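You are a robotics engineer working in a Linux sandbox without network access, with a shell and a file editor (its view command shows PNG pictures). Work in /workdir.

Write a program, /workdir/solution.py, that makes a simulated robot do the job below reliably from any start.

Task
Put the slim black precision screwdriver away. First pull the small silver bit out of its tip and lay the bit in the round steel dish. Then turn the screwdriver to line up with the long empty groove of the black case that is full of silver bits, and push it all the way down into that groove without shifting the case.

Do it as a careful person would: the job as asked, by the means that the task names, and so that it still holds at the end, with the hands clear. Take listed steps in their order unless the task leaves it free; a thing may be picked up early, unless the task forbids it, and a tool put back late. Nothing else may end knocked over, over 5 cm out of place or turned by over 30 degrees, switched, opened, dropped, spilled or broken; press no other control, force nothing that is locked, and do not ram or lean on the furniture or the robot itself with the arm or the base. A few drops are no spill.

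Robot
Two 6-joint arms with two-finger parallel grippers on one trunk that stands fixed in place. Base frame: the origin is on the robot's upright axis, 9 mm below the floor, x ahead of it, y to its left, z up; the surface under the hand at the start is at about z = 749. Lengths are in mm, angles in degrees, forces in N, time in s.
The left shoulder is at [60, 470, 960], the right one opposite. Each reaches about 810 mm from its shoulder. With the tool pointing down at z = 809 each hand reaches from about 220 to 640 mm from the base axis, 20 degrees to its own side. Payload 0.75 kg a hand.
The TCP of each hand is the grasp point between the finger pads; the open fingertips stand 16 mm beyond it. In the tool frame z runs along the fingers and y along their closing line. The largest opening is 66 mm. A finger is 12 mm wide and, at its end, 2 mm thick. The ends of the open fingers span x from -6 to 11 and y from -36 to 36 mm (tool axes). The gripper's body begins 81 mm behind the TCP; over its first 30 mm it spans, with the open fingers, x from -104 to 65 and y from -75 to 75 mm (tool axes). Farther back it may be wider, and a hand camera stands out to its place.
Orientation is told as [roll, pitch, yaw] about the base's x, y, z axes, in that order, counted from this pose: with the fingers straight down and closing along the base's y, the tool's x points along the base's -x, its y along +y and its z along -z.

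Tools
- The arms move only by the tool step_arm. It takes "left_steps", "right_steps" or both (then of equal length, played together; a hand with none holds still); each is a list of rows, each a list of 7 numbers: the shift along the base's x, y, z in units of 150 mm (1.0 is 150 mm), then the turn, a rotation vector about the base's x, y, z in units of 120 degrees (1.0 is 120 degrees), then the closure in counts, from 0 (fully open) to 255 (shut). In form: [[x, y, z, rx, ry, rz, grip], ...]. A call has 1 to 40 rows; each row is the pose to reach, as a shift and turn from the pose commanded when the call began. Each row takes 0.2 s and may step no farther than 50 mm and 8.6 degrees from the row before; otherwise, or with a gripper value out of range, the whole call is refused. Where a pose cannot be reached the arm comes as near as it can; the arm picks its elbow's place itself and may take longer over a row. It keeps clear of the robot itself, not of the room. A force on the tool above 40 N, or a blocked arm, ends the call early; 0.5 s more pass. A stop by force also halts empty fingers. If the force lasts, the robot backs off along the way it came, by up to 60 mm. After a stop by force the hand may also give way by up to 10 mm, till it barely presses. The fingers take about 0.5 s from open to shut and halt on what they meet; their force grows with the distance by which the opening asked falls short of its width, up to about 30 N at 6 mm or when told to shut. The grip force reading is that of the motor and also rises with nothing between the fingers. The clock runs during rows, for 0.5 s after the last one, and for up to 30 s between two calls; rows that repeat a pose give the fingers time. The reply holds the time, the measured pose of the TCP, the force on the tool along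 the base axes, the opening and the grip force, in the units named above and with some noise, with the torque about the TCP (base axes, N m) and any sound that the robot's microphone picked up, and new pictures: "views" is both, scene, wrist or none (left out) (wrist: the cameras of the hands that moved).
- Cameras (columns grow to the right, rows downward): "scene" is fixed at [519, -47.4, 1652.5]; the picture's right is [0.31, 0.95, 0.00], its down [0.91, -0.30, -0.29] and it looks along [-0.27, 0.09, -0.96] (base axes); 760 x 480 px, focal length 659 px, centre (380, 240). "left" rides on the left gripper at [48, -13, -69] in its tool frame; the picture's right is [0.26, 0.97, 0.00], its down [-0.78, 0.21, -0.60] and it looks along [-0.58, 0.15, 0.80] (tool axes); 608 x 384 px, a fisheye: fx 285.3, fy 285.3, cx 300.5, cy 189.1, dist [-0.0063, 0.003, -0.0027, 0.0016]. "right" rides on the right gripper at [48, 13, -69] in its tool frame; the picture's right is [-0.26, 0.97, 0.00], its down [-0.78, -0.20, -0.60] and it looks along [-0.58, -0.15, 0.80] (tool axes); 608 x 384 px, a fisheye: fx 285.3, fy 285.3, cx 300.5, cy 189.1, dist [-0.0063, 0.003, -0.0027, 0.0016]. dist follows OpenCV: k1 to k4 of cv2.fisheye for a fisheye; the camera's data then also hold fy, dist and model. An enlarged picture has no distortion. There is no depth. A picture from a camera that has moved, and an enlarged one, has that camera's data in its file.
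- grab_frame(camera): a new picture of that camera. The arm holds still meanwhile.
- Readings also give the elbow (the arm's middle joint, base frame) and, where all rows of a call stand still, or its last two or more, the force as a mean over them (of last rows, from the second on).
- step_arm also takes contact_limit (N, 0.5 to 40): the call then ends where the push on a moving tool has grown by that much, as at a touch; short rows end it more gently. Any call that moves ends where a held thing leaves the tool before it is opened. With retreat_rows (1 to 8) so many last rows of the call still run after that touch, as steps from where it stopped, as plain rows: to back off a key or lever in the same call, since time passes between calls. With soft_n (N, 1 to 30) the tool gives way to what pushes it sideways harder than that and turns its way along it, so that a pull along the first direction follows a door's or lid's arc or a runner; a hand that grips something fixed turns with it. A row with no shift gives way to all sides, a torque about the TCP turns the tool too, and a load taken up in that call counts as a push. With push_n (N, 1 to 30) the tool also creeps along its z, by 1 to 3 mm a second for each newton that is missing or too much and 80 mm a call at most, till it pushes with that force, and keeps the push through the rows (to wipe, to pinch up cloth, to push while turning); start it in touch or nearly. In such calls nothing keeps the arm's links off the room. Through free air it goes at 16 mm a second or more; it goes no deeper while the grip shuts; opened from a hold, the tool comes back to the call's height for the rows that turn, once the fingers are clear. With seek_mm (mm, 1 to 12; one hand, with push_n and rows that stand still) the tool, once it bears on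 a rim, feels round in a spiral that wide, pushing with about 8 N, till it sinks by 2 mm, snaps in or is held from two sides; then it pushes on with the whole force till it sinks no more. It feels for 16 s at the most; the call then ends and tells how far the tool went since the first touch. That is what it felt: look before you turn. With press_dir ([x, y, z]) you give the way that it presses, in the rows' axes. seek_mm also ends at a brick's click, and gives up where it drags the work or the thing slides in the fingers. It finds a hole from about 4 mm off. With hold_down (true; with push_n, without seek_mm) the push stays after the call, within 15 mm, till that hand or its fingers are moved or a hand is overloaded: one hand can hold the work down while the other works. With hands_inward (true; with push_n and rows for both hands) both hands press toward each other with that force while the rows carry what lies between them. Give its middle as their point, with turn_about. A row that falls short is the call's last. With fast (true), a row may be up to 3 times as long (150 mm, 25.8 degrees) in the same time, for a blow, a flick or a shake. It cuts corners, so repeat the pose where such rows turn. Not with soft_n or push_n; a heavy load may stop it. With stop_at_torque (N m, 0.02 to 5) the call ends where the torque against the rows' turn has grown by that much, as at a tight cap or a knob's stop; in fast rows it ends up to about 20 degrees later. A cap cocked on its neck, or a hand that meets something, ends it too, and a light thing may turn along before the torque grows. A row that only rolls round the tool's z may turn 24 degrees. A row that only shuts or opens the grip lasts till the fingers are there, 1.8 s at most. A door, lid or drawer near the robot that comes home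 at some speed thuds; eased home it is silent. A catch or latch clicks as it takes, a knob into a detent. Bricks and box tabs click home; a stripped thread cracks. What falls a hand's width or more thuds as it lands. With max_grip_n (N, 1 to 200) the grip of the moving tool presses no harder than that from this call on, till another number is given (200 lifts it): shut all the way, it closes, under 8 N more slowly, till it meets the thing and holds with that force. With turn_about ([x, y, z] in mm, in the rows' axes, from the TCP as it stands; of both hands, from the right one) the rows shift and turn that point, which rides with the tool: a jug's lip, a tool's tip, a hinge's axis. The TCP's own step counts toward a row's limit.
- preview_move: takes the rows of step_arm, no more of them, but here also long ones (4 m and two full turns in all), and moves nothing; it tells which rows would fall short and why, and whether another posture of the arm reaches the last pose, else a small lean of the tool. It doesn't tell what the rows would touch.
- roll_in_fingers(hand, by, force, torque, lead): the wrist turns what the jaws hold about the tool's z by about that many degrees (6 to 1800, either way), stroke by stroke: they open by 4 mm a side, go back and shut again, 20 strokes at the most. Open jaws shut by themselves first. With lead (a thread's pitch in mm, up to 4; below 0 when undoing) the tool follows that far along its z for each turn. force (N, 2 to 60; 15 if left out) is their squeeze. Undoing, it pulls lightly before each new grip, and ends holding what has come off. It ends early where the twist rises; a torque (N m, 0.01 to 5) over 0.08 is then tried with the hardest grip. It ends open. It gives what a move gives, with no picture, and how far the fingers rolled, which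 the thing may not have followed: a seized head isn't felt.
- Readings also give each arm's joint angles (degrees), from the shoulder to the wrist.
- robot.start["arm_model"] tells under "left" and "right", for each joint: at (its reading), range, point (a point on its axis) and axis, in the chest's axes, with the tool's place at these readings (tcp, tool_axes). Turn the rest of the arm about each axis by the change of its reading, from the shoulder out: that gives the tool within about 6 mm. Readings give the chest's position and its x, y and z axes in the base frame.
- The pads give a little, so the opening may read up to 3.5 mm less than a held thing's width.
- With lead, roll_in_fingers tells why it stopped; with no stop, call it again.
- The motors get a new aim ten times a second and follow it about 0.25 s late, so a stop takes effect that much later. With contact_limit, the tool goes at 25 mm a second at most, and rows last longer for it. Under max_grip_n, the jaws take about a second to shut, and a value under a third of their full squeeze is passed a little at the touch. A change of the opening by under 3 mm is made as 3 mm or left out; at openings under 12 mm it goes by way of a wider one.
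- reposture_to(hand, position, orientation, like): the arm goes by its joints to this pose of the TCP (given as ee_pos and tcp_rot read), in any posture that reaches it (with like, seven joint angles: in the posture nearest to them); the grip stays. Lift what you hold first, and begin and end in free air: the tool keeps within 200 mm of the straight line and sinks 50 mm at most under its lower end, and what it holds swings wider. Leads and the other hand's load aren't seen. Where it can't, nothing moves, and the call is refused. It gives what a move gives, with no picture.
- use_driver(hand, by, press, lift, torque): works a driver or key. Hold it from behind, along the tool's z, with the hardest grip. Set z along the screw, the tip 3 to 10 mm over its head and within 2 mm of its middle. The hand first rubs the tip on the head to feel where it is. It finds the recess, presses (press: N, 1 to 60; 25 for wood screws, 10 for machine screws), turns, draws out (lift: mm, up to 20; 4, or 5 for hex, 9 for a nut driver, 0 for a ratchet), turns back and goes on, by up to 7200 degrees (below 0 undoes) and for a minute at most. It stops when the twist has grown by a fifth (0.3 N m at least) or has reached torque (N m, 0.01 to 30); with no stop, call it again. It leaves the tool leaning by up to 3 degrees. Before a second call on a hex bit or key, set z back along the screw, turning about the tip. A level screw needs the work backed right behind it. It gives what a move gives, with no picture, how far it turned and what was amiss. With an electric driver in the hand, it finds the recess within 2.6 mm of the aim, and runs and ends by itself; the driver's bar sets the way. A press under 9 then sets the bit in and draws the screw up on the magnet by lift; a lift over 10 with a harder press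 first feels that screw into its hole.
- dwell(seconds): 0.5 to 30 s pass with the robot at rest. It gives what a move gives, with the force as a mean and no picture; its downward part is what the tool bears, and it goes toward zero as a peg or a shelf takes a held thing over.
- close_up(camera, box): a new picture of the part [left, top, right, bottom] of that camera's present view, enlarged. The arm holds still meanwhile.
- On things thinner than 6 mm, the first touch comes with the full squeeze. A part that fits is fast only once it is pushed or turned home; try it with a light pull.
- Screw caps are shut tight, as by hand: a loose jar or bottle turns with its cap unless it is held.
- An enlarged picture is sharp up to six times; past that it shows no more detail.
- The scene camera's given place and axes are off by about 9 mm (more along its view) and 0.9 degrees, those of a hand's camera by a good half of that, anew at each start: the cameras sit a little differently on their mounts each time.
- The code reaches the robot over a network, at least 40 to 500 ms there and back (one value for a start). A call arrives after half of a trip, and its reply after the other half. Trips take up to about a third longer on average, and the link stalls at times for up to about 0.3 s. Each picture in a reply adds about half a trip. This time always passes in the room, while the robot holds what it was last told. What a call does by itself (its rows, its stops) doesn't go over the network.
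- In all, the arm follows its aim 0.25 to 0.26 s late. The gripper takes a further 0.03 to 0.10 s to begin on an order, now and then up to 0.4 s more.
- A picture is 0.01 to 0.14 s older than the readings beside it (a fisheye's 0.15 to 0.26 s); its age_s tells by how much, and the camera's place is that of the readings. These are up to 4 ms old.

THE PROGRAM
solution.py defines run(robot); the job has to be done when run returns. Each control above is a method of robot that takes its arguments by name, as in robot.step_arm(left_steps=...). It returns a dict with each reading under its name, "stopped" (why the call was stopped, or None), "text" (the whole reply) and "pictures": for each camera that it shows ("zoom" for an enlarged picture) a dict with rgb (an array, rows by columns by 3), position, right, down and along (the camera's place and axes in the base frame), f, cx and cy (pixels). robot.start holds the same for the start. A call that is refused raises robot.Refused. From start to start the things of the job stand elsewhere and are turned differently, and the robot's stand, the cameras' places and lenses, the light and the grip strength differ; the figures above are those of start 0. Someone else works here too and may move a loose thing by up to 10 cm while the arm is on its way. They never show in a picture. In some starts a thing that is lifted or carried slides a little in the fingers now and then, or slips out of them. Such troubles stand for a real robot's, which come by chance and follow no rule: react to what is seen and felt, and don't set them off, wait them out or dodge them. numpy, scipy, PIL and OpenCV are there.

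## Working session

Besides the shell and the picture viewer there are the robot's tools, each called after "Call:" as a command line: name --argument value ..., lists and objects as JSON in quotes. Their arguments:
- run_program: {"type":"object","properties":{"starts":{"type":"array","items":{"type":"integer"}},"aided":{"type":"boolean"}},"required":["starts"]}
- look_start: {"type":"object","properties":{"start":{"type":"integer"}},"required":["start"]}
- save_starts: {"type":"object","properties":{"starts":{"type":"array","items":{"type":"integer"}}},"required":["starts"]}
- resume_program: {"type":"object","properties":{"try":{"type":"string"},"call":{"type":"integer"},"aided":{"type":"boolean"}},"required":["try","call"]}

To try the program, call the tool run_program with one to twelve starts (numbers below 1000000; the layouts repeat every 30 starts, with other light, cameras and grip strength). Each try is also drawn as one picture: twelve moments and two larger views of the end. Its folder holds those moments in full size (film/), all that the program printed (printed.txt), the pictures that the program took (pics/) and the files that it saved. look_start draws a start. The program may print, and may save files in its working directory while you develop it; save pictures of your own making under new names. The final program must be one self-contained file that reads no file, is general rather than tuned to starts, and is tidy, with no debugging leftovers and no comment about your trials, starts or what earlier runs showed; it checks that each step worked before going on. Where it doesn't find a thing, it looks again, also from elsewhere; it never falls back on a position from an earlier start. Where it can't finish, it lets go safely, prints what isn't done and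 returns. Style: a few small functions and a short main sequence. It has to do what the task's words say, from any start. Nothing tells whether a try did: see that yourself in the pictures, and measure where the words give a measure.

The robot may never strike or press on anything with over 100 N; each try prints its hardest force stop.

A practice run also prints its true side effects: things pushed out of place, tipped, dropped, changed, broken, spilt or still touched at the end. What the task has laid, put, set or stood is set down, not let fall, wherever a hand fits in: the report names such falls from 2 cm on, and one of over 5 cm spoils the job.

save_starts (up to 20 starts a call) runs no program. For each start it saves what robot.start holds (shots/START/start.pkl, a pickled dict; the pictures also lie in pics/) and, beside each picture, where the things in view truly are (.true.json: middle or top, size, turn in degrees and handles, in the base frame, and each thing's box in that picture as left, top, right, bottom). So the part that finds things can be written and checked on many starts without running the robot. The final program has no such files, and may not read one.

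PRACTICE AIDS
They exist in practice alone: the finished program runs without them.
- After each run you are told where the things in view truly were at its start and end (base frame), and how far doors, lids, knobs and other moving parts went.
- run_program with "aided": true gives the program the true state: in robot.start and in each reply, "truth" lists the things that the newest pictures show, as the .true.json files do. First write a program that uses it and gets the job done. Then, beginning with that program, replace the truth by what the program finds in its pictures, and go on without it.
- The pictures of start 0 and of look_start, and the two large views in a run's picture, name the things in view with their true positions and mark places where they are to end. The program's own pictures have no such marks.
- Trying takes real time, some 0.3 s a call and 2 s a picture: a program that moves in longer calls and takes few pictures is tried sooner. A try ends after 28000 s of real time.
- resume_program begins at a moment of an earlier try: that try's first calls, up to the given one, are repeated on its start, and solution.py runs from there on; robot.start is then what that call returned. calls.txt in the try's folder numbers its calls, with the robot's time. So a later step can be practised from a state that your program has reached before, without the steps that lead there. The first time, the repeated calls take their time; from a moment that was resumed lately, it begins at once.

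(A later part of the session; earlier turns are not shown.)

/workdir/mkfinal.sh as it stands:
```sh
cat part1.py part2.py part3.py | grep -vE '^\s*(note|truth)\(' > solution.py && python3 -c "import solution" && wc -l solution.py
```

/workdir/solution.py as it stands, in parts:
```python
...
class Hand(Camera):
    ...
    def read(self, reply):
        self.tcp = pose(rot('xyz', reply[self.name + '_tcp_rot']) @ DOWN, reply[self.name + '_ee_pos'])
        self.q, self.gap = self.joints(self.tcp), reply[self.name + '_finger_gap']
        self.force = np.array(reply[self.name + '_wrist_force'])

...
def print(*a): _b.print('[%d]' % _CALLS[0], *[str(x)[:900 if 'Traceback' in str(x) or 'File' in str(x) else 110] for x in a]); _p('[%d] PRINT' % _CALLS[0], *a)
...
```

Call:
run_program --starts '[71,73,61]' --aided true

```text
start 71: the program ran to its end; ended at 257 s after 189 calls; force stops 0; side effects: none; picture: runs/036_start71/film.png
truly, at the start (base frame, mm): precision screwdriver middle [442.0, 27.0, 751.0], turned 2.0 degrees; steel parts dish middle [381.0, 211.0, 759.0], turned 103.0 degrees; bit case groove top [341.0, -113.0, 752.0], turned 162.0 degrees; nut socket bit middle [372.0, -178.0, 766.0], turned 162.0 degrees; nut socket bit middle [359.0, -173.0, 766.0], turned 162.0 degrees; nut socket bit middle [386.0, -182.0, 766.0], turned 162.0 degrees; nut socket bit middle [345.0, -169.0, 766.0], turned 162.0 degrees; nut socket bit middle [400.0, -187.0, 766.0], turned 162.0 degrees; thick hex bit middle [376.0, -167.0, 766.0], turned 162.0 degrees; thick hex bit middle [362.0, -163.0, 766.0], turned 162.0 degrees; thick hex bit middle [389.0, -172.0, 766.0], turned 162.0 degrees; thick hex bit middle [348.0, -158.0, 766.0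], turned 162.0 degrees; thick hex bit middle [403.0, -176.0, 766.0], turned 162.0 degrees; thin hex bit middle [379.0, -157.0, 766.0], turned 162.0 degrees; thin hex bit middle [365.0, -153.0, 766.0], turned 162.0 degrees; thin hex bit middle [393.0, -162.0, 766.0], turned 162.0 degrees
truly, at the end (base frame, mm): precision screwdriver middle [343.0, -106.0, 758.0], turned 72.0 degrees; steel parts dish middle [380.0, 211.0, 759.0], turned 103.0 degrees; bit case groove top [342.0, -112.0, 752.0], turned 162.0 degrees; cross-head bit middle [376.0, 207.0, 760.0], turned 163.0 degrees; pliers middle [578.0, -574.0, 753.0], turned 97.0 degrees; nut socket bit middle [359.0, -172.0, 766.0], turned 162.0 degrees; nut socket bit middle [373.0, -177.0, 766.0], turned 162.0 degrees; nut socket bit middle [345.0, -167.0, 766.0], turned 162.0 degrees; nut socket bit middle [387.0, -181.0, 766.0], turned 162.0 degrees; nut socket bit middle [400.0, -186.0, 766.0], turned 162.0 degrees; thick hex bit middle [363.0, -162.0, 766.0], turned 162.0 degrees; thick hex bit middle [376.0, -166.0, 766.0], turned 162.0 degrees; thick hex bit middle [390.0, -171.0, 766.0], turned 162.0 degrees; thick hex bit middle [404.0, -175.0, 766.0], turned 162.0 degrees; kitchen scale tare button middle [532.0, -258.0, 764.0], slid to -0.0 (shut 0.0, open 2.0); thin hex bit middle [366.0, -151.0, 766.0], turned 162.0 degrees
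truly, parts that move: checker test button slides from 0 (shut) to 2 (open) mm: -0 at the start, -0 to -0 on the way, -0 at the end; charger start button slides from 0 (shut) to 2 (open) mm: -0 at the start, -0 to -0 on the way, -0 at the end; kitchen scale tare button slides from 0 (shut) to 2 (open) mm: -0 at the start, -0 to -0 on the way, -0 at the end
[159] stow_driver: an end of the screwdriver lay on the rim

start 73: the program ran to its end; ended at 362 s after 248 calls; force stops 0; side effects: none; picture: runs/036_start73/film.png
truly, at the start (base frame, mm): precision screwdriver middle [505.0, -9.0, 755.0], turned 0.0 degrees; steel parts dish middle [477.0, 118.0, 764.0], turned 153.0 degrees; bit case groove top [397.0, -145.0, 756.0], turned 159.0 degrees; nut socket bit middle [399.0, -201.0, 770.0], turned 160.0 degrees; nut socket bit middle [412.0, -206.0, 770.0], turned 159.0 degrees; nut socket bit middle [426.0, -211.0, 770.0], turned 159.0 degrees; nut socket bit middle [440.0, -217.0, 770.0], turned 159.0 degrees; nut socket bit middle [453.0, -222.0, 770.0], turned 159.0 degrees; nut socket bit middle [418.0, -150.0, 770.0], turned 160.0 degrees; nut socket bit middle [432.0, -155.0, 770.0], turned 160.0 degrees; nut socket bit middle [445.0, -160.0, 770.0], turned 160.0 degrees; bit case middle [431.0, -158.0, 759.0], turned 159.0 degrees; kitchen scale tare button middle [582.0, -298.0, 768.0], slid to -0.0 (shut 0.0, open 2.0); kitchen scale middle [673.0, -252.0, 758.0], turned -96.0 degrees
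truly, at the end (base frame, mm): precision screwdriver middle [399.0, -140.0, 762.0], turned 69.0 degrees; steel parts dish middle [477.0, 118.0, 764.0], turned 153.0 degrees; bit case groove top [398.0, -144.0, 756.0], turned 159.0 degrees; nut socket bit middle [427.0, -210.0, 770.0], turned 159.0 degrees; nut socket bit middle [440.0, -216.0, 770.0], turned 159.0 degrees; nut socket bit middle [454.0, -221.0, 770.0], turned 159.0 degrees; thick hex bit middle [417.0, -195.0, 770.0], turned 159.0 degrees; thick hex bit middle [431.0, -200.0, 770.0], turned 159.0 degrees; thick hex bit middle [444.0, -205.0, 770.0], turned 159.0 degrees; thick hex bit middle [458.0, -211.0, 770.0], turned 159.0 degrees; thin hex bit middle [407.0, -180.0, 770.0], turned 159.0 degrees; thin hex bit middle [421.0, -185.0, 770.0], turned 159.0 degrees; thin hex bit middle [434.0, -190.0, 770.0], turned 159.0 degrees; thin hex bit middle [448.0, -195.0, 770.0], turned 159.0 degrees; thin hex bit middle [462.0, -200.0, 770.0], turned 159.0 degrees; flat-tip bit middle [411.0, -170.0, 770.0], turned 159.0 degrees
truly, parts that move: kitchen scale tare button slides from 0 (shut) to 2 (open) mm: -0 at the start, -0 to -0 on the way, -0 at the end; checker test button slides from 0 (shut) to 2 (open) mm: -0 at the start, -0 to -0 on the way, -0 at the end
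[72] pull_bit: the screwdriver is no longer where the right hand saw it
[215] stow_driver: an end of the screwdriver lay on the rim

start 61: the program ran to its end; ended at 289 s after 215 calls; force stops 0; side effects: none; picture: runs/036_start61/film.png
truly, at the start (base frame, mm): precision screwdriver middle [478.0, 7.0, 744.0], turned 3.0 degrees; steel parts dish middle [342.0, 250.0, 752.0], turned 93.0 degrees; bit case groove top [380.0, -135.0, 744.0], turned 163.0 degrees; nut socket bit middle [441.0, -208.0, 758.0], turned 163.0 degrees; nut socket bit middle [427.0, -204.0, 758.0], turned 163.0 degrees; nut socket bit middle [413.0, -199.0, 758.0], turned 163.0 degrees; thick hex bit middle [444.0, -197.0, 758.0], turned 163.0 degrees; nut socket bit middle [399.0, -195.0, 758.0], turned 163.0 degrees; thick hex bit middle [430.0, -193.0, 758.0], turned 163.0 degrees; thick hex bit middle [416.0, -189.0, 758.0], turned 163.0 degrees; nut socket bit middle [385.0, -191.0, 758.0], turned 163.0 degrees; thin hex bit middle [447.0, -187.0, 758.0], turned 163.0 degrees; thin hex bit middle [433.0, -183.0, 758.0], turned 163.0 degrees; thick hex bit middle [402.0, -185.0, 758.0], turned 163.0 degrees; thin hex bit middle [419.0, -179.0, 758.0], turned 163.0 degrees; flat-tip bit middle [450.0, -177.0, 758.0], turned 163.0 degrees
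truly, at the end (base frame, mm): precision screwdriver middle [377.0, -143.0, 751.0], turned -16.0 degrees; steel parts dish middle [342.0, 250.0, 752.0], turned 93.0 degrees; bit case groove top [379.0, -138.0, 744.0], turned 164.0 degrees; cross-head bit middle [340.0, 247.0, 753.0], turned -7.0 degrees; nut socket bit middle [386.0, -193.0, 758.0], turned 164.0 degrees; nut socket bit middle [399.0, -197.0, 758.0], turned 164.0 degrees; nut socket bit middle [413.0, -201.0, 758.0], turned 164.0 degrees; nut socket bit middle [427.0, -205.0, 758.0], turned 164.0 degrees; nut socket bit middle [441.0, -209.0, 758.0], turned 164.0 degrees; thick hex bit middle [389.0, -183.0, 758.0], turned 164.0 degrees; thick hex bit middle [402.0, -187.0, 758.0], turned 164.0 degrees; thick hex bit middle [416.0, -191.0, 758.0], turned 164.0 degrees; thick hex bit middle [430.0, -195.0, 758.0], turned 164.0 degrees; thick hex bit middle [444.0, -199.0, 758.0], turned 164.0 degrees; thin hex bit middle [391.0, -172.0, 758.0], turned 164.0 degrees; thin hex bit middle [405.0, -176.0, 758.0], turned 164.0 degrees
truly, parts that move: charger start button slides from 0 (shut) to 2 (open) mm: -0 at the start, -0 to -0 on the way, -0 at the end
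[40] pull_bit: the right arm was stopped: stopped in row 4 (right hand): the held thing left the tool; the commande
[189] stow_driver: an end of the screwdriver lay on the rim
```

```bash
cd /workdir && sh mkfinal.sh && awk 'length>120{print FNR": "$0}' solution.py; python3 - <<'P'
import ast,re,builtins
s=open('solution.py').read(); t=ast.parse(s)
names={n.id for n in ast.walk(t) if isinstance(n,ast.Name) and isinstance(n.ctx,ast.Store)}|{n.name for n in ast.walk(t) if isinstance(n,(ast.FunctionDef,ast.ClassDef))}|{a.arg for n in ast.walk(t) if isinstance(n,ast.arguments) for a in n.args+[x for x in (n.vararg,n.kwarg) if x]}
print('unused',[n for n in names if len(re.findall(r'\b'+n+r'\b',s))<2])
print('undefined',{n.id for n in ast.walk(t) if isinstance(n,ast.Name)}-names-set(dir(builtins)))
for f in ast.walk(t):
    if isinstance(f,ast.FunctionDef):
        st={n.id for n in ast.walk(f) if isinstance(n,ast.Name) and isinstance(n.ctx,ast.Store)}; ld={n.id for n in ast.walk(f) if isinstance(n,ast.Name) and isinstance(n.ctx,ast.Load)}
        if st-ld-{'_'}: print(f.name,st-ld)
P
grep -n -i "open(\|pickle\|truth\|trial\|start [0-9]" solution.py; cp solution.py final_v1.py
```

```text
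1177 solution.py
unused ['run']
undefined {'namedtuple', 'suppress', 'gaussian_filter1d', 'trouble', 'np', 'Rotation', 'cv2', 'norm', 'inv', 'map_coordinates', 'product'}
```

Call:
run_program --starts '[102,104,105,106,107,108,109,110,111,112]'

```text
start 102: the program ran to its end; ended at 303 s after 193 calls; force stops 0; side effects: none; picture: runs/037_start102/film.png
truly, at the start (base frame, mm): precision screwdriver middle [495.0, 3.0, 754.0], turned 1.0 degrees; steel parts dish middle [386.0, 207.0, 762.0], turned 128.0 degrees; bit case groove top [391.0, -136.0, 755.0], turned 161.0 degrees; nut socket bit middle [435.0, -206.0, 769.0], turned 161.0 degrees; nut socket bit middle [421.0, -201.0, 769.0], turned 161.0 degrees; nut socket bit middle [407.0, -196.0, 769.0], turned 161.0 degrees; nut socket bit middle [394.0, -191.0, 769.0], turned 161.0 degrees; bit case middle [425.0, -147.0, 758.0], turned 161.0 degrees; kitchen scale tare button middle [579.0, -284.0, 767.0], slid to -0.0 (shut 0.0, open 2.0); kitchen scale middle [669.0, -236.0, 757.0], turned -94.0 degrees; spare chassis middle [632.0, -42.0, 756.0], turned -4.0 degrees
truly, at the end (base frame, mm): precision screwdriver middle [390.0, -135.0, 761.0], turned -18.0 degrees; steel parts dish middle [386.0, 207.0, 762.0], turned 128.0 degrees; bit case groove top [391.0, -135.0, 755.0], turned 161.0 degrees; cross-head bit middle [383.0, 203.0, 763.0], turned -1.0 degrees; nut socket bit middle [394.0, -191.0, 769.0], turned 161.0 degrees; nut socket bit middle [408.0, -196.0, 769.0], turned 161.0 degrees; nut socket bit middle [421.0, -201.0, 769.0], turned 161.0 degrees; nut socket bit middle [435.0, -205.0, 769.0], turned 161.0 degrees; nut socket bit middle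 [449.0, -210.0, 769.0], turned 161.0 degrees; thick hex bit middle [411.0, -186.0, 769.0], turned 161.0 degrees; thick hex bit middle [425.0, -190.0, 769.0], turned 161.0 degrees; thick hex bit middle [439.0, -195.0, 769.0], turned 161.0 degrees; thick hex bit middle [452.0, -200.0, 769.0], turned 161.0 degrees; thin hex bit middle [401.0, -170.0, 769.0], turned 161.0 degrees; thin hex bit middle [415.0, -175.0, 769.0], turned 161.0 degrees; thin hex bit middle [428.0, -180.0, 769.0], turned 161.0 degrees
truly, parts that move: kitchen scale tare button slides from 0 (shut) to 2 (open) mm: -0 at the start, -0 to -0 on the way, -0 at the end; charger start button slides from 0 (shut) to 2 (open) mm: -0 at the start, -0 to -0 on the way, -0 at the end; checker test button slides from 0 (shut) to 2 (open) mm: -0 at the start, -0 to -0 on the way, -0 at the end
pull_bit: the right arm was stopped: stopped in row 4 (right hand): the held thing left the tool; the commanded pose is now the measured one

start 104: the program ran to its end; ended at 224 s after 172 calls; force stops 0; side effects: none; picture: runs/037_start104/film.png
truly, at the start (base frame, mm): precision screwdriver middle [531.0, 39.0, 739.0], turned 1.0 degrees; steel parts dish middle [400.0, 321.0, 748.0], turned -99.0 degrees; bit case groove top [428.0, -99.0, 740.0], turned 161.0 degrees; nut socket bit middle [431.0, -155.0, 754.0], turned 161.0 degrees; nut socket bit middle [444.0, -160.0, 754.0], turned 161.0 degrees; nut socket bit middle [458.0, -164.0, 754.0], turned 161.0 degrees; nut socket bit middle [472.0, -169.0, 754.0], turned 161.0 degrees; thick hex bit middle [434.0, -145.0, 754.0], turned 161.0 degrees; thick hex bit middle [448.0, -149.0, 754.0], turned 161.0 degrees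; nut socket bit middle [486.0, -174.0, 754.0], turned 161.0 degrees; thick hex bit middle [462.0, -154.0, 754.0], turned 161.0 degrees; thick hex bit middle [475.0, -159.0, 754.0], turned 161.0 degrees; thin hex bit middle [438.0, -134.0, 754.0], turned 161.0 degrees; thin hex bit middle [451.0, -139.0, 754.0], turned 161.0 degrees; thin hex bit middle [465.0, -144.0, 754.0], turned 161.0 degrees; thick hex bit middle [489.0, -164.0, 754.0], turned 161.0 degrees
truly, at the end (base frame, mm): precision screwdriver middle [428.0, -100.0, 747.0], turned 160.0 degrees; steel parts dish middle [400.0, 321.0, 748.0], turned -99.0 degrees; bit case groove top [428.0, -99.0, 740.0], turned 161.0 degrees; cross-head bit middle [401.0, 317.0, 749.0], turned -174.0 degrees; nut socket bit middle [431.0, -155.0, 754.0], turned 161.0 degrees
truly, parts that move: checker test button slides from 0 (shut) to 2 (open) mm: -0 at the start, -0 to -0 on the way, -0 at the end; charger start button slides from 0 (shut) to 2 (open) mm: -0 at the start, -0 to -0 on the way, -0 at the end; kitchen scale tare button slides from 0 (shut) to 2 (open) mm: -0 at the start, -0 to -0 on the way, -0 at the end

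start 105: the program ran to its end; ended at 230 s after 164 calls; force stops 0; side effects: none; picture: runs/037_start105/film.png
truly, at the start (base frame, mm): precision screwdriver middle [532.0, -24.0, 748.0], turned 1.0 degrees; steel parts dish middle [516.0, 227.0, 756.0], turned -12.0 degrees; bit case groove top [429.0, -163.0, 748.0], turned 161.0 degrees; nut socket bit middle [432.0, -219.0, 763.0], turned 161.0 degrees; nut socket bit middle [445.0, -223.0, 762.0], turned 161.0 degrees; thick hex bit middle [435.0, -208.0, 763.0], turned 161.0 degrees; nut socket bit middle [459.0, -228.0, 763.0], turned 161.0 degrees; thick hex bit middle [449.0, -213.0, 763.0], turned 161.0 degrees; thin hex bit middle [439.0, -198.0, 763.0], turned 161.0 degrees; nut socket bit middle [473.0, -233.0, 763.0], turned 161.0 degrees; thin hex bit middle [452.0, -203.0, 763.0], turned 161.0 degrees; thick hex bit middle [463.0, -218.0, 763.0], turned 161.0 degrees; thin hex bit middle [466.0, -207.0, 763.0], turned 161.0 degrees; flat-tip bit middle [456.0, -192.0, 763.0], turned 161.0 degrees; nut socket bit middle [449.0, -167.0, 762.0], turned 161.0 degrees; nut socket bit middle [487.0, -237.0, 763.0], turned 161.0 degrees
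truly, at the end (base frame, mm): precision screwdriver middle [427.0, -163.0, 755.0], turned 161.0 degrees; steel parts dish middle [515.0, 227.0, 756.0], turned -11.0 degrees; bit case groove top [429.0, -163.0, 748.0], turned 161.0 degrees; nut socket bit middle [432.0, -219.0, 763.0], turned 161.0 degrees; nut socket bit middle [459.0, -228.0, 762.0], turned 161.0 degrees; nut socket bit middle [473.0, -233.0, 762.0], turned 161.0 degrees; thick hex bit middle [449.0, -213.0, 763.0], turned 161.0 degrees; nut socket bit middle [487.0, -237.0, 763.0], turned 161.0 degrees; thick hex bit middle [463.0, -218.0, 763.0], turned 161.0 degrees; thin hex bit middle [439.0, -198.0, 763.0], turned 161.0 degrees; thick hex bit middle [477.0, -222.0, 763.0], turned 161.0 degrees; thin hex bit middle [453.0, -203.0, 763.0], turned 161.0 degrees; thick hex bit middle [490.0, -227.0, 763.0], turned 161.0 degrees; thin hex bit middle [467.0, -207.0, 763.0], turned 161.0 degrees; flat-tip bit middle [443.0, -188.0, 763.0], turned 161.0 degrees; thin hex bit middle [480.0, -212.0, 763.0], turned 161.0 degrees
truly, parts that move: charger start button slides from 0 (shut) to 2 (open) mm: -0 at the start, -0 to -0 on the way, -0 at the end; checker test button slides from 0 (shut) to 2 (open) mm: -0 at the start, -0 to -0 on the way, -0 at the end; kitchen scale tare button slides from 0 (shut) to 2 (open) mm: -0 at the start, -0 to -0 on the way, -0 at the end

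start 106: the program ran to its end; ended at 244 s after 177 calls; force stops 0; side effects: none; picture: runs/037_start106/film.png
truly, at the start (base frame, mm): precision screwdriver middle [440.0, 112.0, 743.0], turned 7.0 degrees; steel parts dish middle [354.0, 344.0, 751.0], turned 117.0 degrees; bit case groove top [351.0, -37.0, 744.0], turned 167.0 degrees; nut socket bit middle [402.0, -102.0, 758.0], turned 167.0 degrees; nut socket bit middle [388.0, -98.0, 758.0], turned 167.0 degrees; nut socket bit middle [416.0, -105.0, 758.0], turned 167.0 degrees; nut socket bit middle [374.0, -95.0, 758.0], turned 167.0 degrees; nut socket bit middle [360.0, -92.0, 758.0], turned 167.0 degrees; thick hex bit middle [405.0, -91.0, 758.0], turned 167.0 degrees; thick hex bit middle [391.0, -88.0, 758.0], turned 167.0 degrees; thick hex bit middle [419.0, -94.0, 758.0], turned 167.0 degrees; thick hex bit middle [376.0, -85.0, 758.0], turned 167.0 degrees; thin hex bit middle [407.0, -81.0, 758.0], turned 167.0 degrees; thin hex bit middle [393.0, -77.0, 758.0], turned 167.0 degrees; thin hex bit middle [421.0, -84.0, 758.0], turned 167.0 degrees; thick hex bit middle [362.0, -81.0, 758.0], turned 167.0 degrees
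truly, at the end (base frame, mm): precision screwdriver middle [351.0, -39.0, 750.0], turned 76.0 degrees; steel parts dish middle [354.0, 344.0, 751.0], turned 117.0 degrees; bit case groove top [351.0, -37.0, 744.0], turned 167.0 degrees; cross-head bit middle [352.0, 339.0, 752.0], turned -174.0 degrees; motor driver board middle [530.0, 475.0, 742.0], turned 2.0 degrees; soldering iron stand middle [572.0, 566.0, 760.0], turned 2.0 degrees; solder reel middle [538.0, 671.0, 749.0], turned 22.0 degrees; soldering iron middle [604.0, 567.0, 771.0], turned 5.0 degrees; pliers middle [627.0, -475.0, 744.0], turned 102.0 degrees; solder wick spool middle [577.0, 733.0, 740.0], turned 52.0 degrees; charger start button middle [629.0, 383.0, 764.0], slid to -0.0 (shut 0.0, open 2.0)
truly, parts that move: charger start button slides from 0 (shut) to 2 (open) mm: -0 at the start, -0 to -0 on the way, -0 at the end; checker test button slides from 0 (shut) to 2 (open) mm: -0 at the start, -0 to -0 on the way, -0 at the end

start 107: the program ran to its end; ended at 218 s after 167 calls; force stops 0; side effects: none; picture: runs/037_start107/film.png
truly, at the start (base frame, mm): precision screwdriver middle [486.0, 99.0, 754.0], turned 8.0 degrees; steel parts dish middle [425.0, 291.0, 762.0], turned 20.0 degrees; bit case groove top [401.0, -52.0, 755.0], turned 168.0 degrees; nut socket bit middle [411.0, -107.0, 769.0], turned 169.0 degrees; thick hex bit middle [414.0, -96.0, 769.0], turned 168.0 degrees; thin hex bit middle [416.0, -85.0, 769.0], turned 168.0 degrees; nut socket bit middle [426.0, -110.0, 769.0], turned 168.0 degrees; thick hex bit middle [428.0, -99.0, 769.0], turned 168.0 degrees; pointed bit middle [420.0, -64.0, 769.0], turned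 168.0 degrees; nut socket bit middle [422.0, -53.0, 769.0], turned 169.0 degrees; thin hex bit middle [430.0, -88.0, 769.0], turned 168.0 degrees; nut socket bit middle [440.0, -112.0, 769.0], turned 168.0 degrees; nut socket bit middle [437.0, -56.0, 769.0], turned 168.0 degrees; thick hex bit middle [442.0, -102.0, 769.0], turned 168.0 degrees; nut socket bit middle [454.0, -115.0, 769.0], turned 168.0 degrees; nut socket bit middle [451.0, -59.0, 769.0], turned 169.0 degrees
truly, at the end (base frame, mm): precision screwdriver middle [400.0, -52.0, 761.0], turned 79.0 degrees; steel parts dish middle [425.0, 291.0, 762.0], turned 20.0 degrees; bit case groove top [401.0, -52.0, 755.0], turned 168.0 degrees; cross-head bit middle [430.0, 286.0, 763.0], turned 2.0 degrees; motor driver board middle [566.0, 465.0, 753.0], turned 3.0 degrees; soldering iron stand middle [606.0, 557.0, 771.0], turned 3.0 degrees
truly, parts that move: checker test button slides from 0 (shut) to 2 (open) mm: -0 at the start, -0 to -0 on the way, -0 at the end; charger start button slides from 0 (shut) to 2 (open) mm: -0 at the start, -0 to -0 on the way, -0 at the end

start 108: the program ran to its end; ended at 664 s after 423 calls; force stops 0; side effects: none; picture: runs/037_start108/film.png
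truly, at the start (base frame, mm): precision screwdriver middle [503.0, 147.0, 737.0], turned 12.0 degrees; steel parts dish middle [494.0, 367.0, 746.0], turned 43.0 degrees; bit case groove top [426.0, -8.0, 738.0], turned 171.0 degrees; nut socket bit middle [439.0, -63.0, 752.0], turned 171.0 degrees; thick hex bit middle [441.0, -52.0, 752.0], turned 171.0 degrees; thin hex bit middle [443.0, -41.0, 752.0], turned 171.0 degrees; nut socket bit middle [454.0, -65.0, 752.0], turned 171.0 degrees; flat-tip bit middle [444.0, -30.0, 752.0], turned 171.0 degrees; thick hex bit middle [455.0, -54.0, 752.0], turned 171.0 degrees; pointed bit middle [446.0, -20.0, 752.0], turned 171.0 degrees; nut socket bit middle [447.0, -9.0, 752.0], turned 171.0 degrees; thin hex bit middle [457.0, -43.0, 752.0], turned 171.0 degrees; nut socket bit middle [468.0, -67.0, 752.0], turned 171.0 degrees; flat-tip bit middle [459.0, -33.0, 752.0], turned 171.0 degrees; checker test button middle [627.0, 271.0, 759.0], slid to -0.0 (shut 0.0, open 2.0); pointed bit middle [460.0, -22.0, 752.0], turned 171.0 degrees
truly, at the end (base frame, mm): precision screwdriver middle [425.0, -9.0, 745.0], turned 171.0 degrees; steel parts dish middle [494.0, 367.0, 746.0], turned 43.0 degrees; bit case groove top [426.0, -8.0, 738.0], turned 171.0 degrees; cross-head bit middle [495.0, 365.0, 747.0], turned -161.0 degrees; motor driver board middle [564.0, 516.0, 736.0], turned 6.0 degrees; soldering iron stand middle [599.0, 610.0, 754.0], turned 6.0 degrees; brass tip cleaner middle [520.0, 772.0, 743.0], turned 6.0 degrees; solder reel middle [556.0, 712.0, 742.0], turned 26.0 degrees
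truly, parts that move: checker test button slides from 0 (shut) to 2 (open) mm: -0 at the start, -0 to -0 on the way, -0 at the end; charger start button slides from 0 (shut) to 2 (open) mm: -0 at the start, -0 to -0 on the way, -0 at the end; kitchen scale tare button slides from 0 (shut) to 2 (open) mm: -0 at the start, -0 to -0 on the way, -0 at the end
pull_bit: the left arm was stopped: stopped in row 4 (left hand): the held thing left the tool; the commanded pose is now the measured one
pull_bit: the left arm was stopped: stopped in row 4 (left hand): the held thing left the tool; the commanded pose is now the measured one
stow_driver: the right hand does not reach far enough
stow_driver: the right hand does not reach far enough
stow_driver: the right hand does not reach far enough
stow_driver: the right hand does not reach far enough
stow_driver: the right hand does not reach far enough
stow_driver: the right hand does not reach far enough
stow_driver: the right hand does not reach far enough
stow_driver: the right hand does not reach far enough
stow_driver: the right hand does not reach far enough
stow_driver: the right hand does not reach far enough
stow_driver: the right hand does not get to its place
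stow_driver: the right hand does not reach far enough
stow_driver: the right hand does not reach far enough
stow_driver: the right hand does not reach far enough
Not done: push the screwdriver into the groove

start 109: the program ran to its end; ended at 260 s after 179 calls; force stops 0; side effects: none; picture: runs/037_start109/film.png
truly, at the start (base frame, mm): precision screwdriver middle [457.0, 135.0, 741.0], turned 12.0 degrees; steel parts dish middle [269.0, 215.0, 749.0], turned -89.0 degrees; bit case groove top [381.0, -21.0, 741.0], turned 171.0 degrees; checker test button middle [581.0, 259.0, 762.0], slid to -0.0 (shut 0.0, open 2.0); nut socket bit middle [394.0, -75.0, 756.0], turned 172.0 degrees; pointed bit middle [408.0, 22.0, 756.0], turned 171.0 degrees; thick hex bit middle [395.0, -64.0, 756.0], turned 172.0 degrees; pointed bit middle [423.0, 20.0, 756.0], turned 172.0 degrees; thin hex bit middle [397.0, -54.0, 756.0], turned 172.0 degrees; nut socket bit middle [408.0, -77.0, 755.0], turned 172.0 degrees; flat-tip bit middle [398.0, -43.0, 756.0], turned 172.0 degrees; pointed bit middle [437.0, 18.0, 756.0], turned 172.0 degrees; thick hex bit middle [410.0, -67.0, 756.0], turned 172.0 degrees; pointed bit middle [400.0, -32.0, 756.0], turned 172.0 degrees; nut socket bit middle [402.0, -21.0, 755.0], turned 172.0 degrees; thin hex bit middle [411.0, -56.0, 756.0], turned 172.0 degrees
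truly, at the end (base frame, mm): precision screwdriver middle [325.0, -4.0, 750.0], turned -161.0 degrees; steel parts dish middle [269.0, 215.0, 749.0], turned -89.0 degrees; bit case groove top [381.0, -21.0, 741.0], turned 171.0 degrees; motor driver board middle [517.0, 504.0, 740.0], turned 6.0 degrees; soldering iron stand middle [552.0, 598.0, 758.0], turned 6.0 degrees; solder reel middle [509.0, 700.0, 745.0], turned 26.0 degrees; brass tip cleaner middle [473.0, 760.0, 748.0], turned 6.0 degrees; soldering iron middle [583.0, 602.0, 769.0], turned 10.0 degrees; charger start button middle [623.0, 420.0, 762.0], slid to -0.0 (shut 0.0, open 2.0); battery charger middle [634.0, 451.0, 750.0], turned 6.0 degrees
truly, parts that move: checker test button slides from 0 (shut) to 2 (open) mm: -0 at the start, -0 to -0 on the way, -0 at the end; charger start button slides from 0 (shut) to 2 (open) mm: -0 at the start, -0 to -0 on the way, -0 at the end
pull_bit: the screwdriver is no longer where the right hand saw it
pull_bit: the screwdriver is no longer where the right hand saw it
pull_bit: the screwdriver is no longer where the right hand saw it
pull_bit: the screwdriver is no longer where the right hand saw it
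pull_bit: the screwdriver is no longer where the right hand saw it
pull_bit: the screwdriver is no longer where the right hand saw it
pull_bit: the screwdriver is no longer where the right hand saw it
pull_bit: the screwdriver is no longer where the right hand saw it
pull_bit: the screwdriver is no longer where the right hand saw it
pull_bit: the screwdriver is no longer where the right hand saw it
pull_bit: the screwdriver is no longer where the right hand saw it
pull_bit: the screwdriver is no longer where the right hand saw it
Not done: pull the bit out; lay the bit in the dish; push the screwdriver into the groove

start 110: the program ran to its end; ended at 230 s after 141 calls; force stops 0; side effects: none; picture: runs/037_start110/film.png
truly, at the start (base frame, mm): precision screwdriver middle [493.0, -34.0, 745.0], turned 0.0 degrees; steel parts dish middle [463.0, 153.0, 754.0], turned 115.0 degrees; bit case groove top [387.0, -171.0, 746.0], turned 160.0 degrees; nut socket bit middle [388.0, -227.0, 760.0], turned 160.0 degrees; nut socket bit middle [402.0, -232.0, 760.0], turned 160.0 degrees; nut socket bit middle [416.0, -237.0, 760.0], turned 160.0 degrees; nut socket bit middle [429.0, -242.0, 760.0], turned 160.0 degrees; nut socket bit middle [443.0, -247.0, 760.0], turned 160.0 degrees; thick hex bit middle [392.0, -216.0, 760.0], turned 160.0 degrees; thick hex bit middle [406.0, -221.0, 760.0], turned 160.0 degrees; thick hex bit middle [419.0, -226.0, 760.0], turned 160.0 degrees; thick hex bit middle [433.0, -231.0, 760.0], turned 160.0 degrees; thin hex bit middle [396.0, -206.0, 760.0], turned 160.0 degrees; thin hex bit middle [410.0, -211.0, 760.0], turned 160.0 degrees; thick hex bit middle [447.0, -237.0, 760.0], turned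 160.0 degrees; thin hex bit middle [423.0, -216.0, 760.0], turned 160.0 degrees
truly, at the end (base frame, mm): precision screwdriver middle [388.0, -170.0, 752.0], turned -20.0 degrees; steel parts dish middle [463.0, 153.0, 754.0], turned 115.0 degrees; bit case groove top [387.0, -170.0, 746.0], turned 160.0 degrees; nut socket bit middle [389.0, -226.0, 760.0], turned 160.0 degrees; nut socket bit middle [402.0, -231.0, 760.0], turned 160.0 degrees; nut socket bit middle [416.0, -236.0, 760.0], turned 160.0 degrees; nut socket bit middle [430.0, -241.0, 760.0], turned 160.0 degrees; nut socket bit middle [443.0, -246.0, 760.0], turned 160.0 degrees; thick hex bit middle [393.0, -216.0, 760.0], turned 160.0 degrees; thick hex bit middle [406.0, -221.0, 760.0], turned 160.0 degrees; thick hex bit middle [420.0, -226.0, 760.0], turned 160.0 degrees; thick hex bit middle [433.0, -231.0, 760.0], turned 160.0 degrees; thick hex bit middle [447.0, -236.0, 760.0], turned 160.0 degrees; thin hex bit middle [396.0, -206.0, 760.0], turned 160.0 degrees; thin hex bit middle [410.0, -211.0, 760.0], turned 160.0 degrees; thin hex bit middle [424.0, -216.0, 760.0], turned 160.0 degrees
truly, parts that move: checker test button slides from 0 (shut) to 2 (open) mm: -0 at the start, -0 to -0 on the way, -0 at the end

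start 111: the program ran to its end; ended at 334 s after 245 calls; force stops 0; side effects: none; picture: runs/037_start111/film.png
truly, at the start (base frame, mm): precision screwdriver middle [472.0, 8.0, 754.0], turned 1.0 degrees; steel parts dish middle [363.0, 187.0, 762.0], turned 144.0 degrees; bit case groove top [368.0, -130.0, 755.0], turned 161.0 degrees; nut socket bit middle [370.0, -185.0, 769.0], turned 161.0 degrees; thick hex bit middle [374.0, -175.0, 769.0], turned 161.0 degrees; nut socket bit middle [384.0, -190.0, 769.0], turned 161.0 degrees; thin hex bit middle [377.0, -165.0, 769.0], turned 161.0 degrees; flat-tip bit middle [381.0, -154.0, 769.0], turned 161.0 degrees; thick hex bit middle [387.0, -180.0, 769.0], turned 161.0 degrees; nut socket bit middle [388.0, -134.0, 769.0], turned 161.0 degrees; nut socket bit middle [397.0, -195.0, 769.0], turned 161.0 degrees; pointed bit middle [385.0, -144.0, 769.0], turned 161.0 degrees; thin hex bit middle [391.0, -170.0, 769.0], turned 161.0 degrees; flat-tip bit middle [395.0, -159.0, 769.0], turned 161.0 degrees; nut socket bit middle [402.0, -139.0, 769.0], turned 161.0 degrees; thick hex bit middle [401.0, -185.0, 769.0], turned 161.0 degrees
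truly, at the end (base frame, mm): precision screwdriver middle [367.0, -127.0, 761.0], turned -19.0 degrees; steel parts dish middle [362.0, 187.0, 762.0], turned 145.0 degrees; bit case groove top [368.0, -129.0, 755.0], turned 161.0 degrees; nut socket bit middle [370.0, -185.0, 769.0], turned 161.0 degrees; nut socket bit middle [384.0, -190.0, 769.0], turned 161.0 degrees; nut socket bit middle [398.0, -195.0, 769.0], turned 161.0 degrees; nut socket bit middle [411.0, -200.0, 769.0], turned 161.0 degrees; nut socket bit middle [425.0, -205.0, 769.0], turned 161.0 degrees; cross-head bit middle [365.0, 181.0, 763.0], turned -14.0 degrees; thick hex bit middle [388.0, -180.0, 769.0], turned 161.0 degrees; thick hex bit middle [401.0, -185.0, 769.0], turned 161.0 degrees; thick hex bit middle [415.0, -189.0, 769.0], turned 161.0 degrees; thick hex bit middle [429.0, -194.0, 769.0], turned 161.0 degrees; thin hex bit middle [377.0, -165.0, 769.0], turned 161.0 degrees; thin hex bit middle [391.0, -169.0, 769.0], turned 161.0 degrees; thin hex bit middle [405.0, -174.0, 769.0], turned 161.0 degrees
truly, parts that move: charger start button slides from 0 (shut) to 2 (open) mm: -0 at the start, -0 to -0 on the way, -0 at the end
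pull_bit: the right arm was stopped: stopped in row 4 (right hand): the held thing left the tool; the commanded pose is now the measured one
pull_bit: the right arm was stopped: stopped in row 9 (right hand): the held thing left the tool; the commanded pose is now the measured one

start 112: the program ran to its end; ended at 269 s after 168 calls; force stops 0; side effects: none; picture: runs/037_start112/film.png
truly, at the start (base frame, mm): precision screwdriver middle [445.0, 47.0, 753.0], turned 0.0 degrees; steel parts dish middle [267.0, 247.0, 761.0], turned -57.0 degrees; bit case groove top [339.0, -90.0, 753.0], turned 160.0 degrees; nut socket bit middle [395.0, -166.0, 768.0], turned 160.0 degrees; nut socket bit middle [382.0, -161.0, 768.0], turned 160.0 degrees; nut socket bit middle [368.0, -156.0, 768.0], turned 160.0 degrees; nut socket bit middle [354.0, -151.0, 767.0], turned 160.0 degrees; thick hex bit middle [358.0, -140.0, 768.0], turned 160.0 degrees; nut socket bit middle [341.0, -146.0, 768.0], turned 160.0 degrees; nut socket bit middle [387.0, -105.0, 767.0], turned 160.0 degrees; thick hex bit middle [344.0, -135.0, 768.0], turned 160.0 degrees; thin hex bit middle [348.0, -125.0, 768.0], turned 160.0 degrees; nut socket bit middle [373.0, -100.0, 767.0], turned 160.0 degrees; nut socket bit middle [359.0, -95.0, 767.0], turned 160.0 degrees; bit case middle [373.0, -102.0, 756.0], turned 160.0 degrees; pointed bit middle [375.0, -54.0, 768.0], turned 160.0 degrees
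truly, at the end (base frame, mm): precision screwdriver middle [338.0, -88.0, 760.0], turned -19.0 degrees; steel parts dish middle [266.0, 247.0, 761.0], turned -57.0 degrees; bit case groove top [339.0, -89.0, 753.0], turned 160.0 degrees; cross-head bit middle [264.0, 242.0, 762.0], turned -20.0 degrees; pliers middle [560.0, -559.0, 754.0], turned 95.0 degrees; motor driver board middle [578.0, 396.0, 752.0], turned -5.0 degrees; nut socket bit middle [382.0, -160.0, 767.0], turned 160.0 degrees; nut socket bit middle [395.0, -165.0, 768.0], turned 160.0 degrees; nut socket bit middle [368.0, -155.0, 767.0], turned 160.0 degrees; nut socket bit middle [355.0, -150.0, 767.0], turned 160.0 degrees; nut socket bit middle [341.0, -145.0, 768.0], turned 160.0 degrees; kitchen scale tare button middle [525.0, -242.0, 766.0], slid to -0.0 (shut 0.0, open 2.0); thick hex bit middle [385.0, -150.0, 768.0], turned 160.0 degrees; thick hex bit middle [399.0, -155.0, 768.0], turned 160.0 degrees; thick hex bit middle [372.0, -145.0, 768.0], turned 160.0 degrees; thick hex bit middle [358.0, -140.0, 768.0], turned 160.0 degrees
truly, parts that move: kitchen scale tare button slides from 0 (shut) to 2 (open) mm: -0 at the start, -0 to -0 on the way, -0 at the end; dial turns from 0 (shut) to 355 (open) degrees: 0 at the start, 0 to 0 on the way, 0 at the end; checker test button slides from 0 (shut) to 2 (open) mm: -0 at the start, -0 to -0 on the way, -0 at the end; charger start button slides from 0 (shut) to 2 (open) mm: -0 at the start, -0 to -0 on the way, -0 at the end
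pull_bit: the left arm was stopped: stopped in row 6 (left hand): the held thing left the tool; the commanded pose is now the measured one
```

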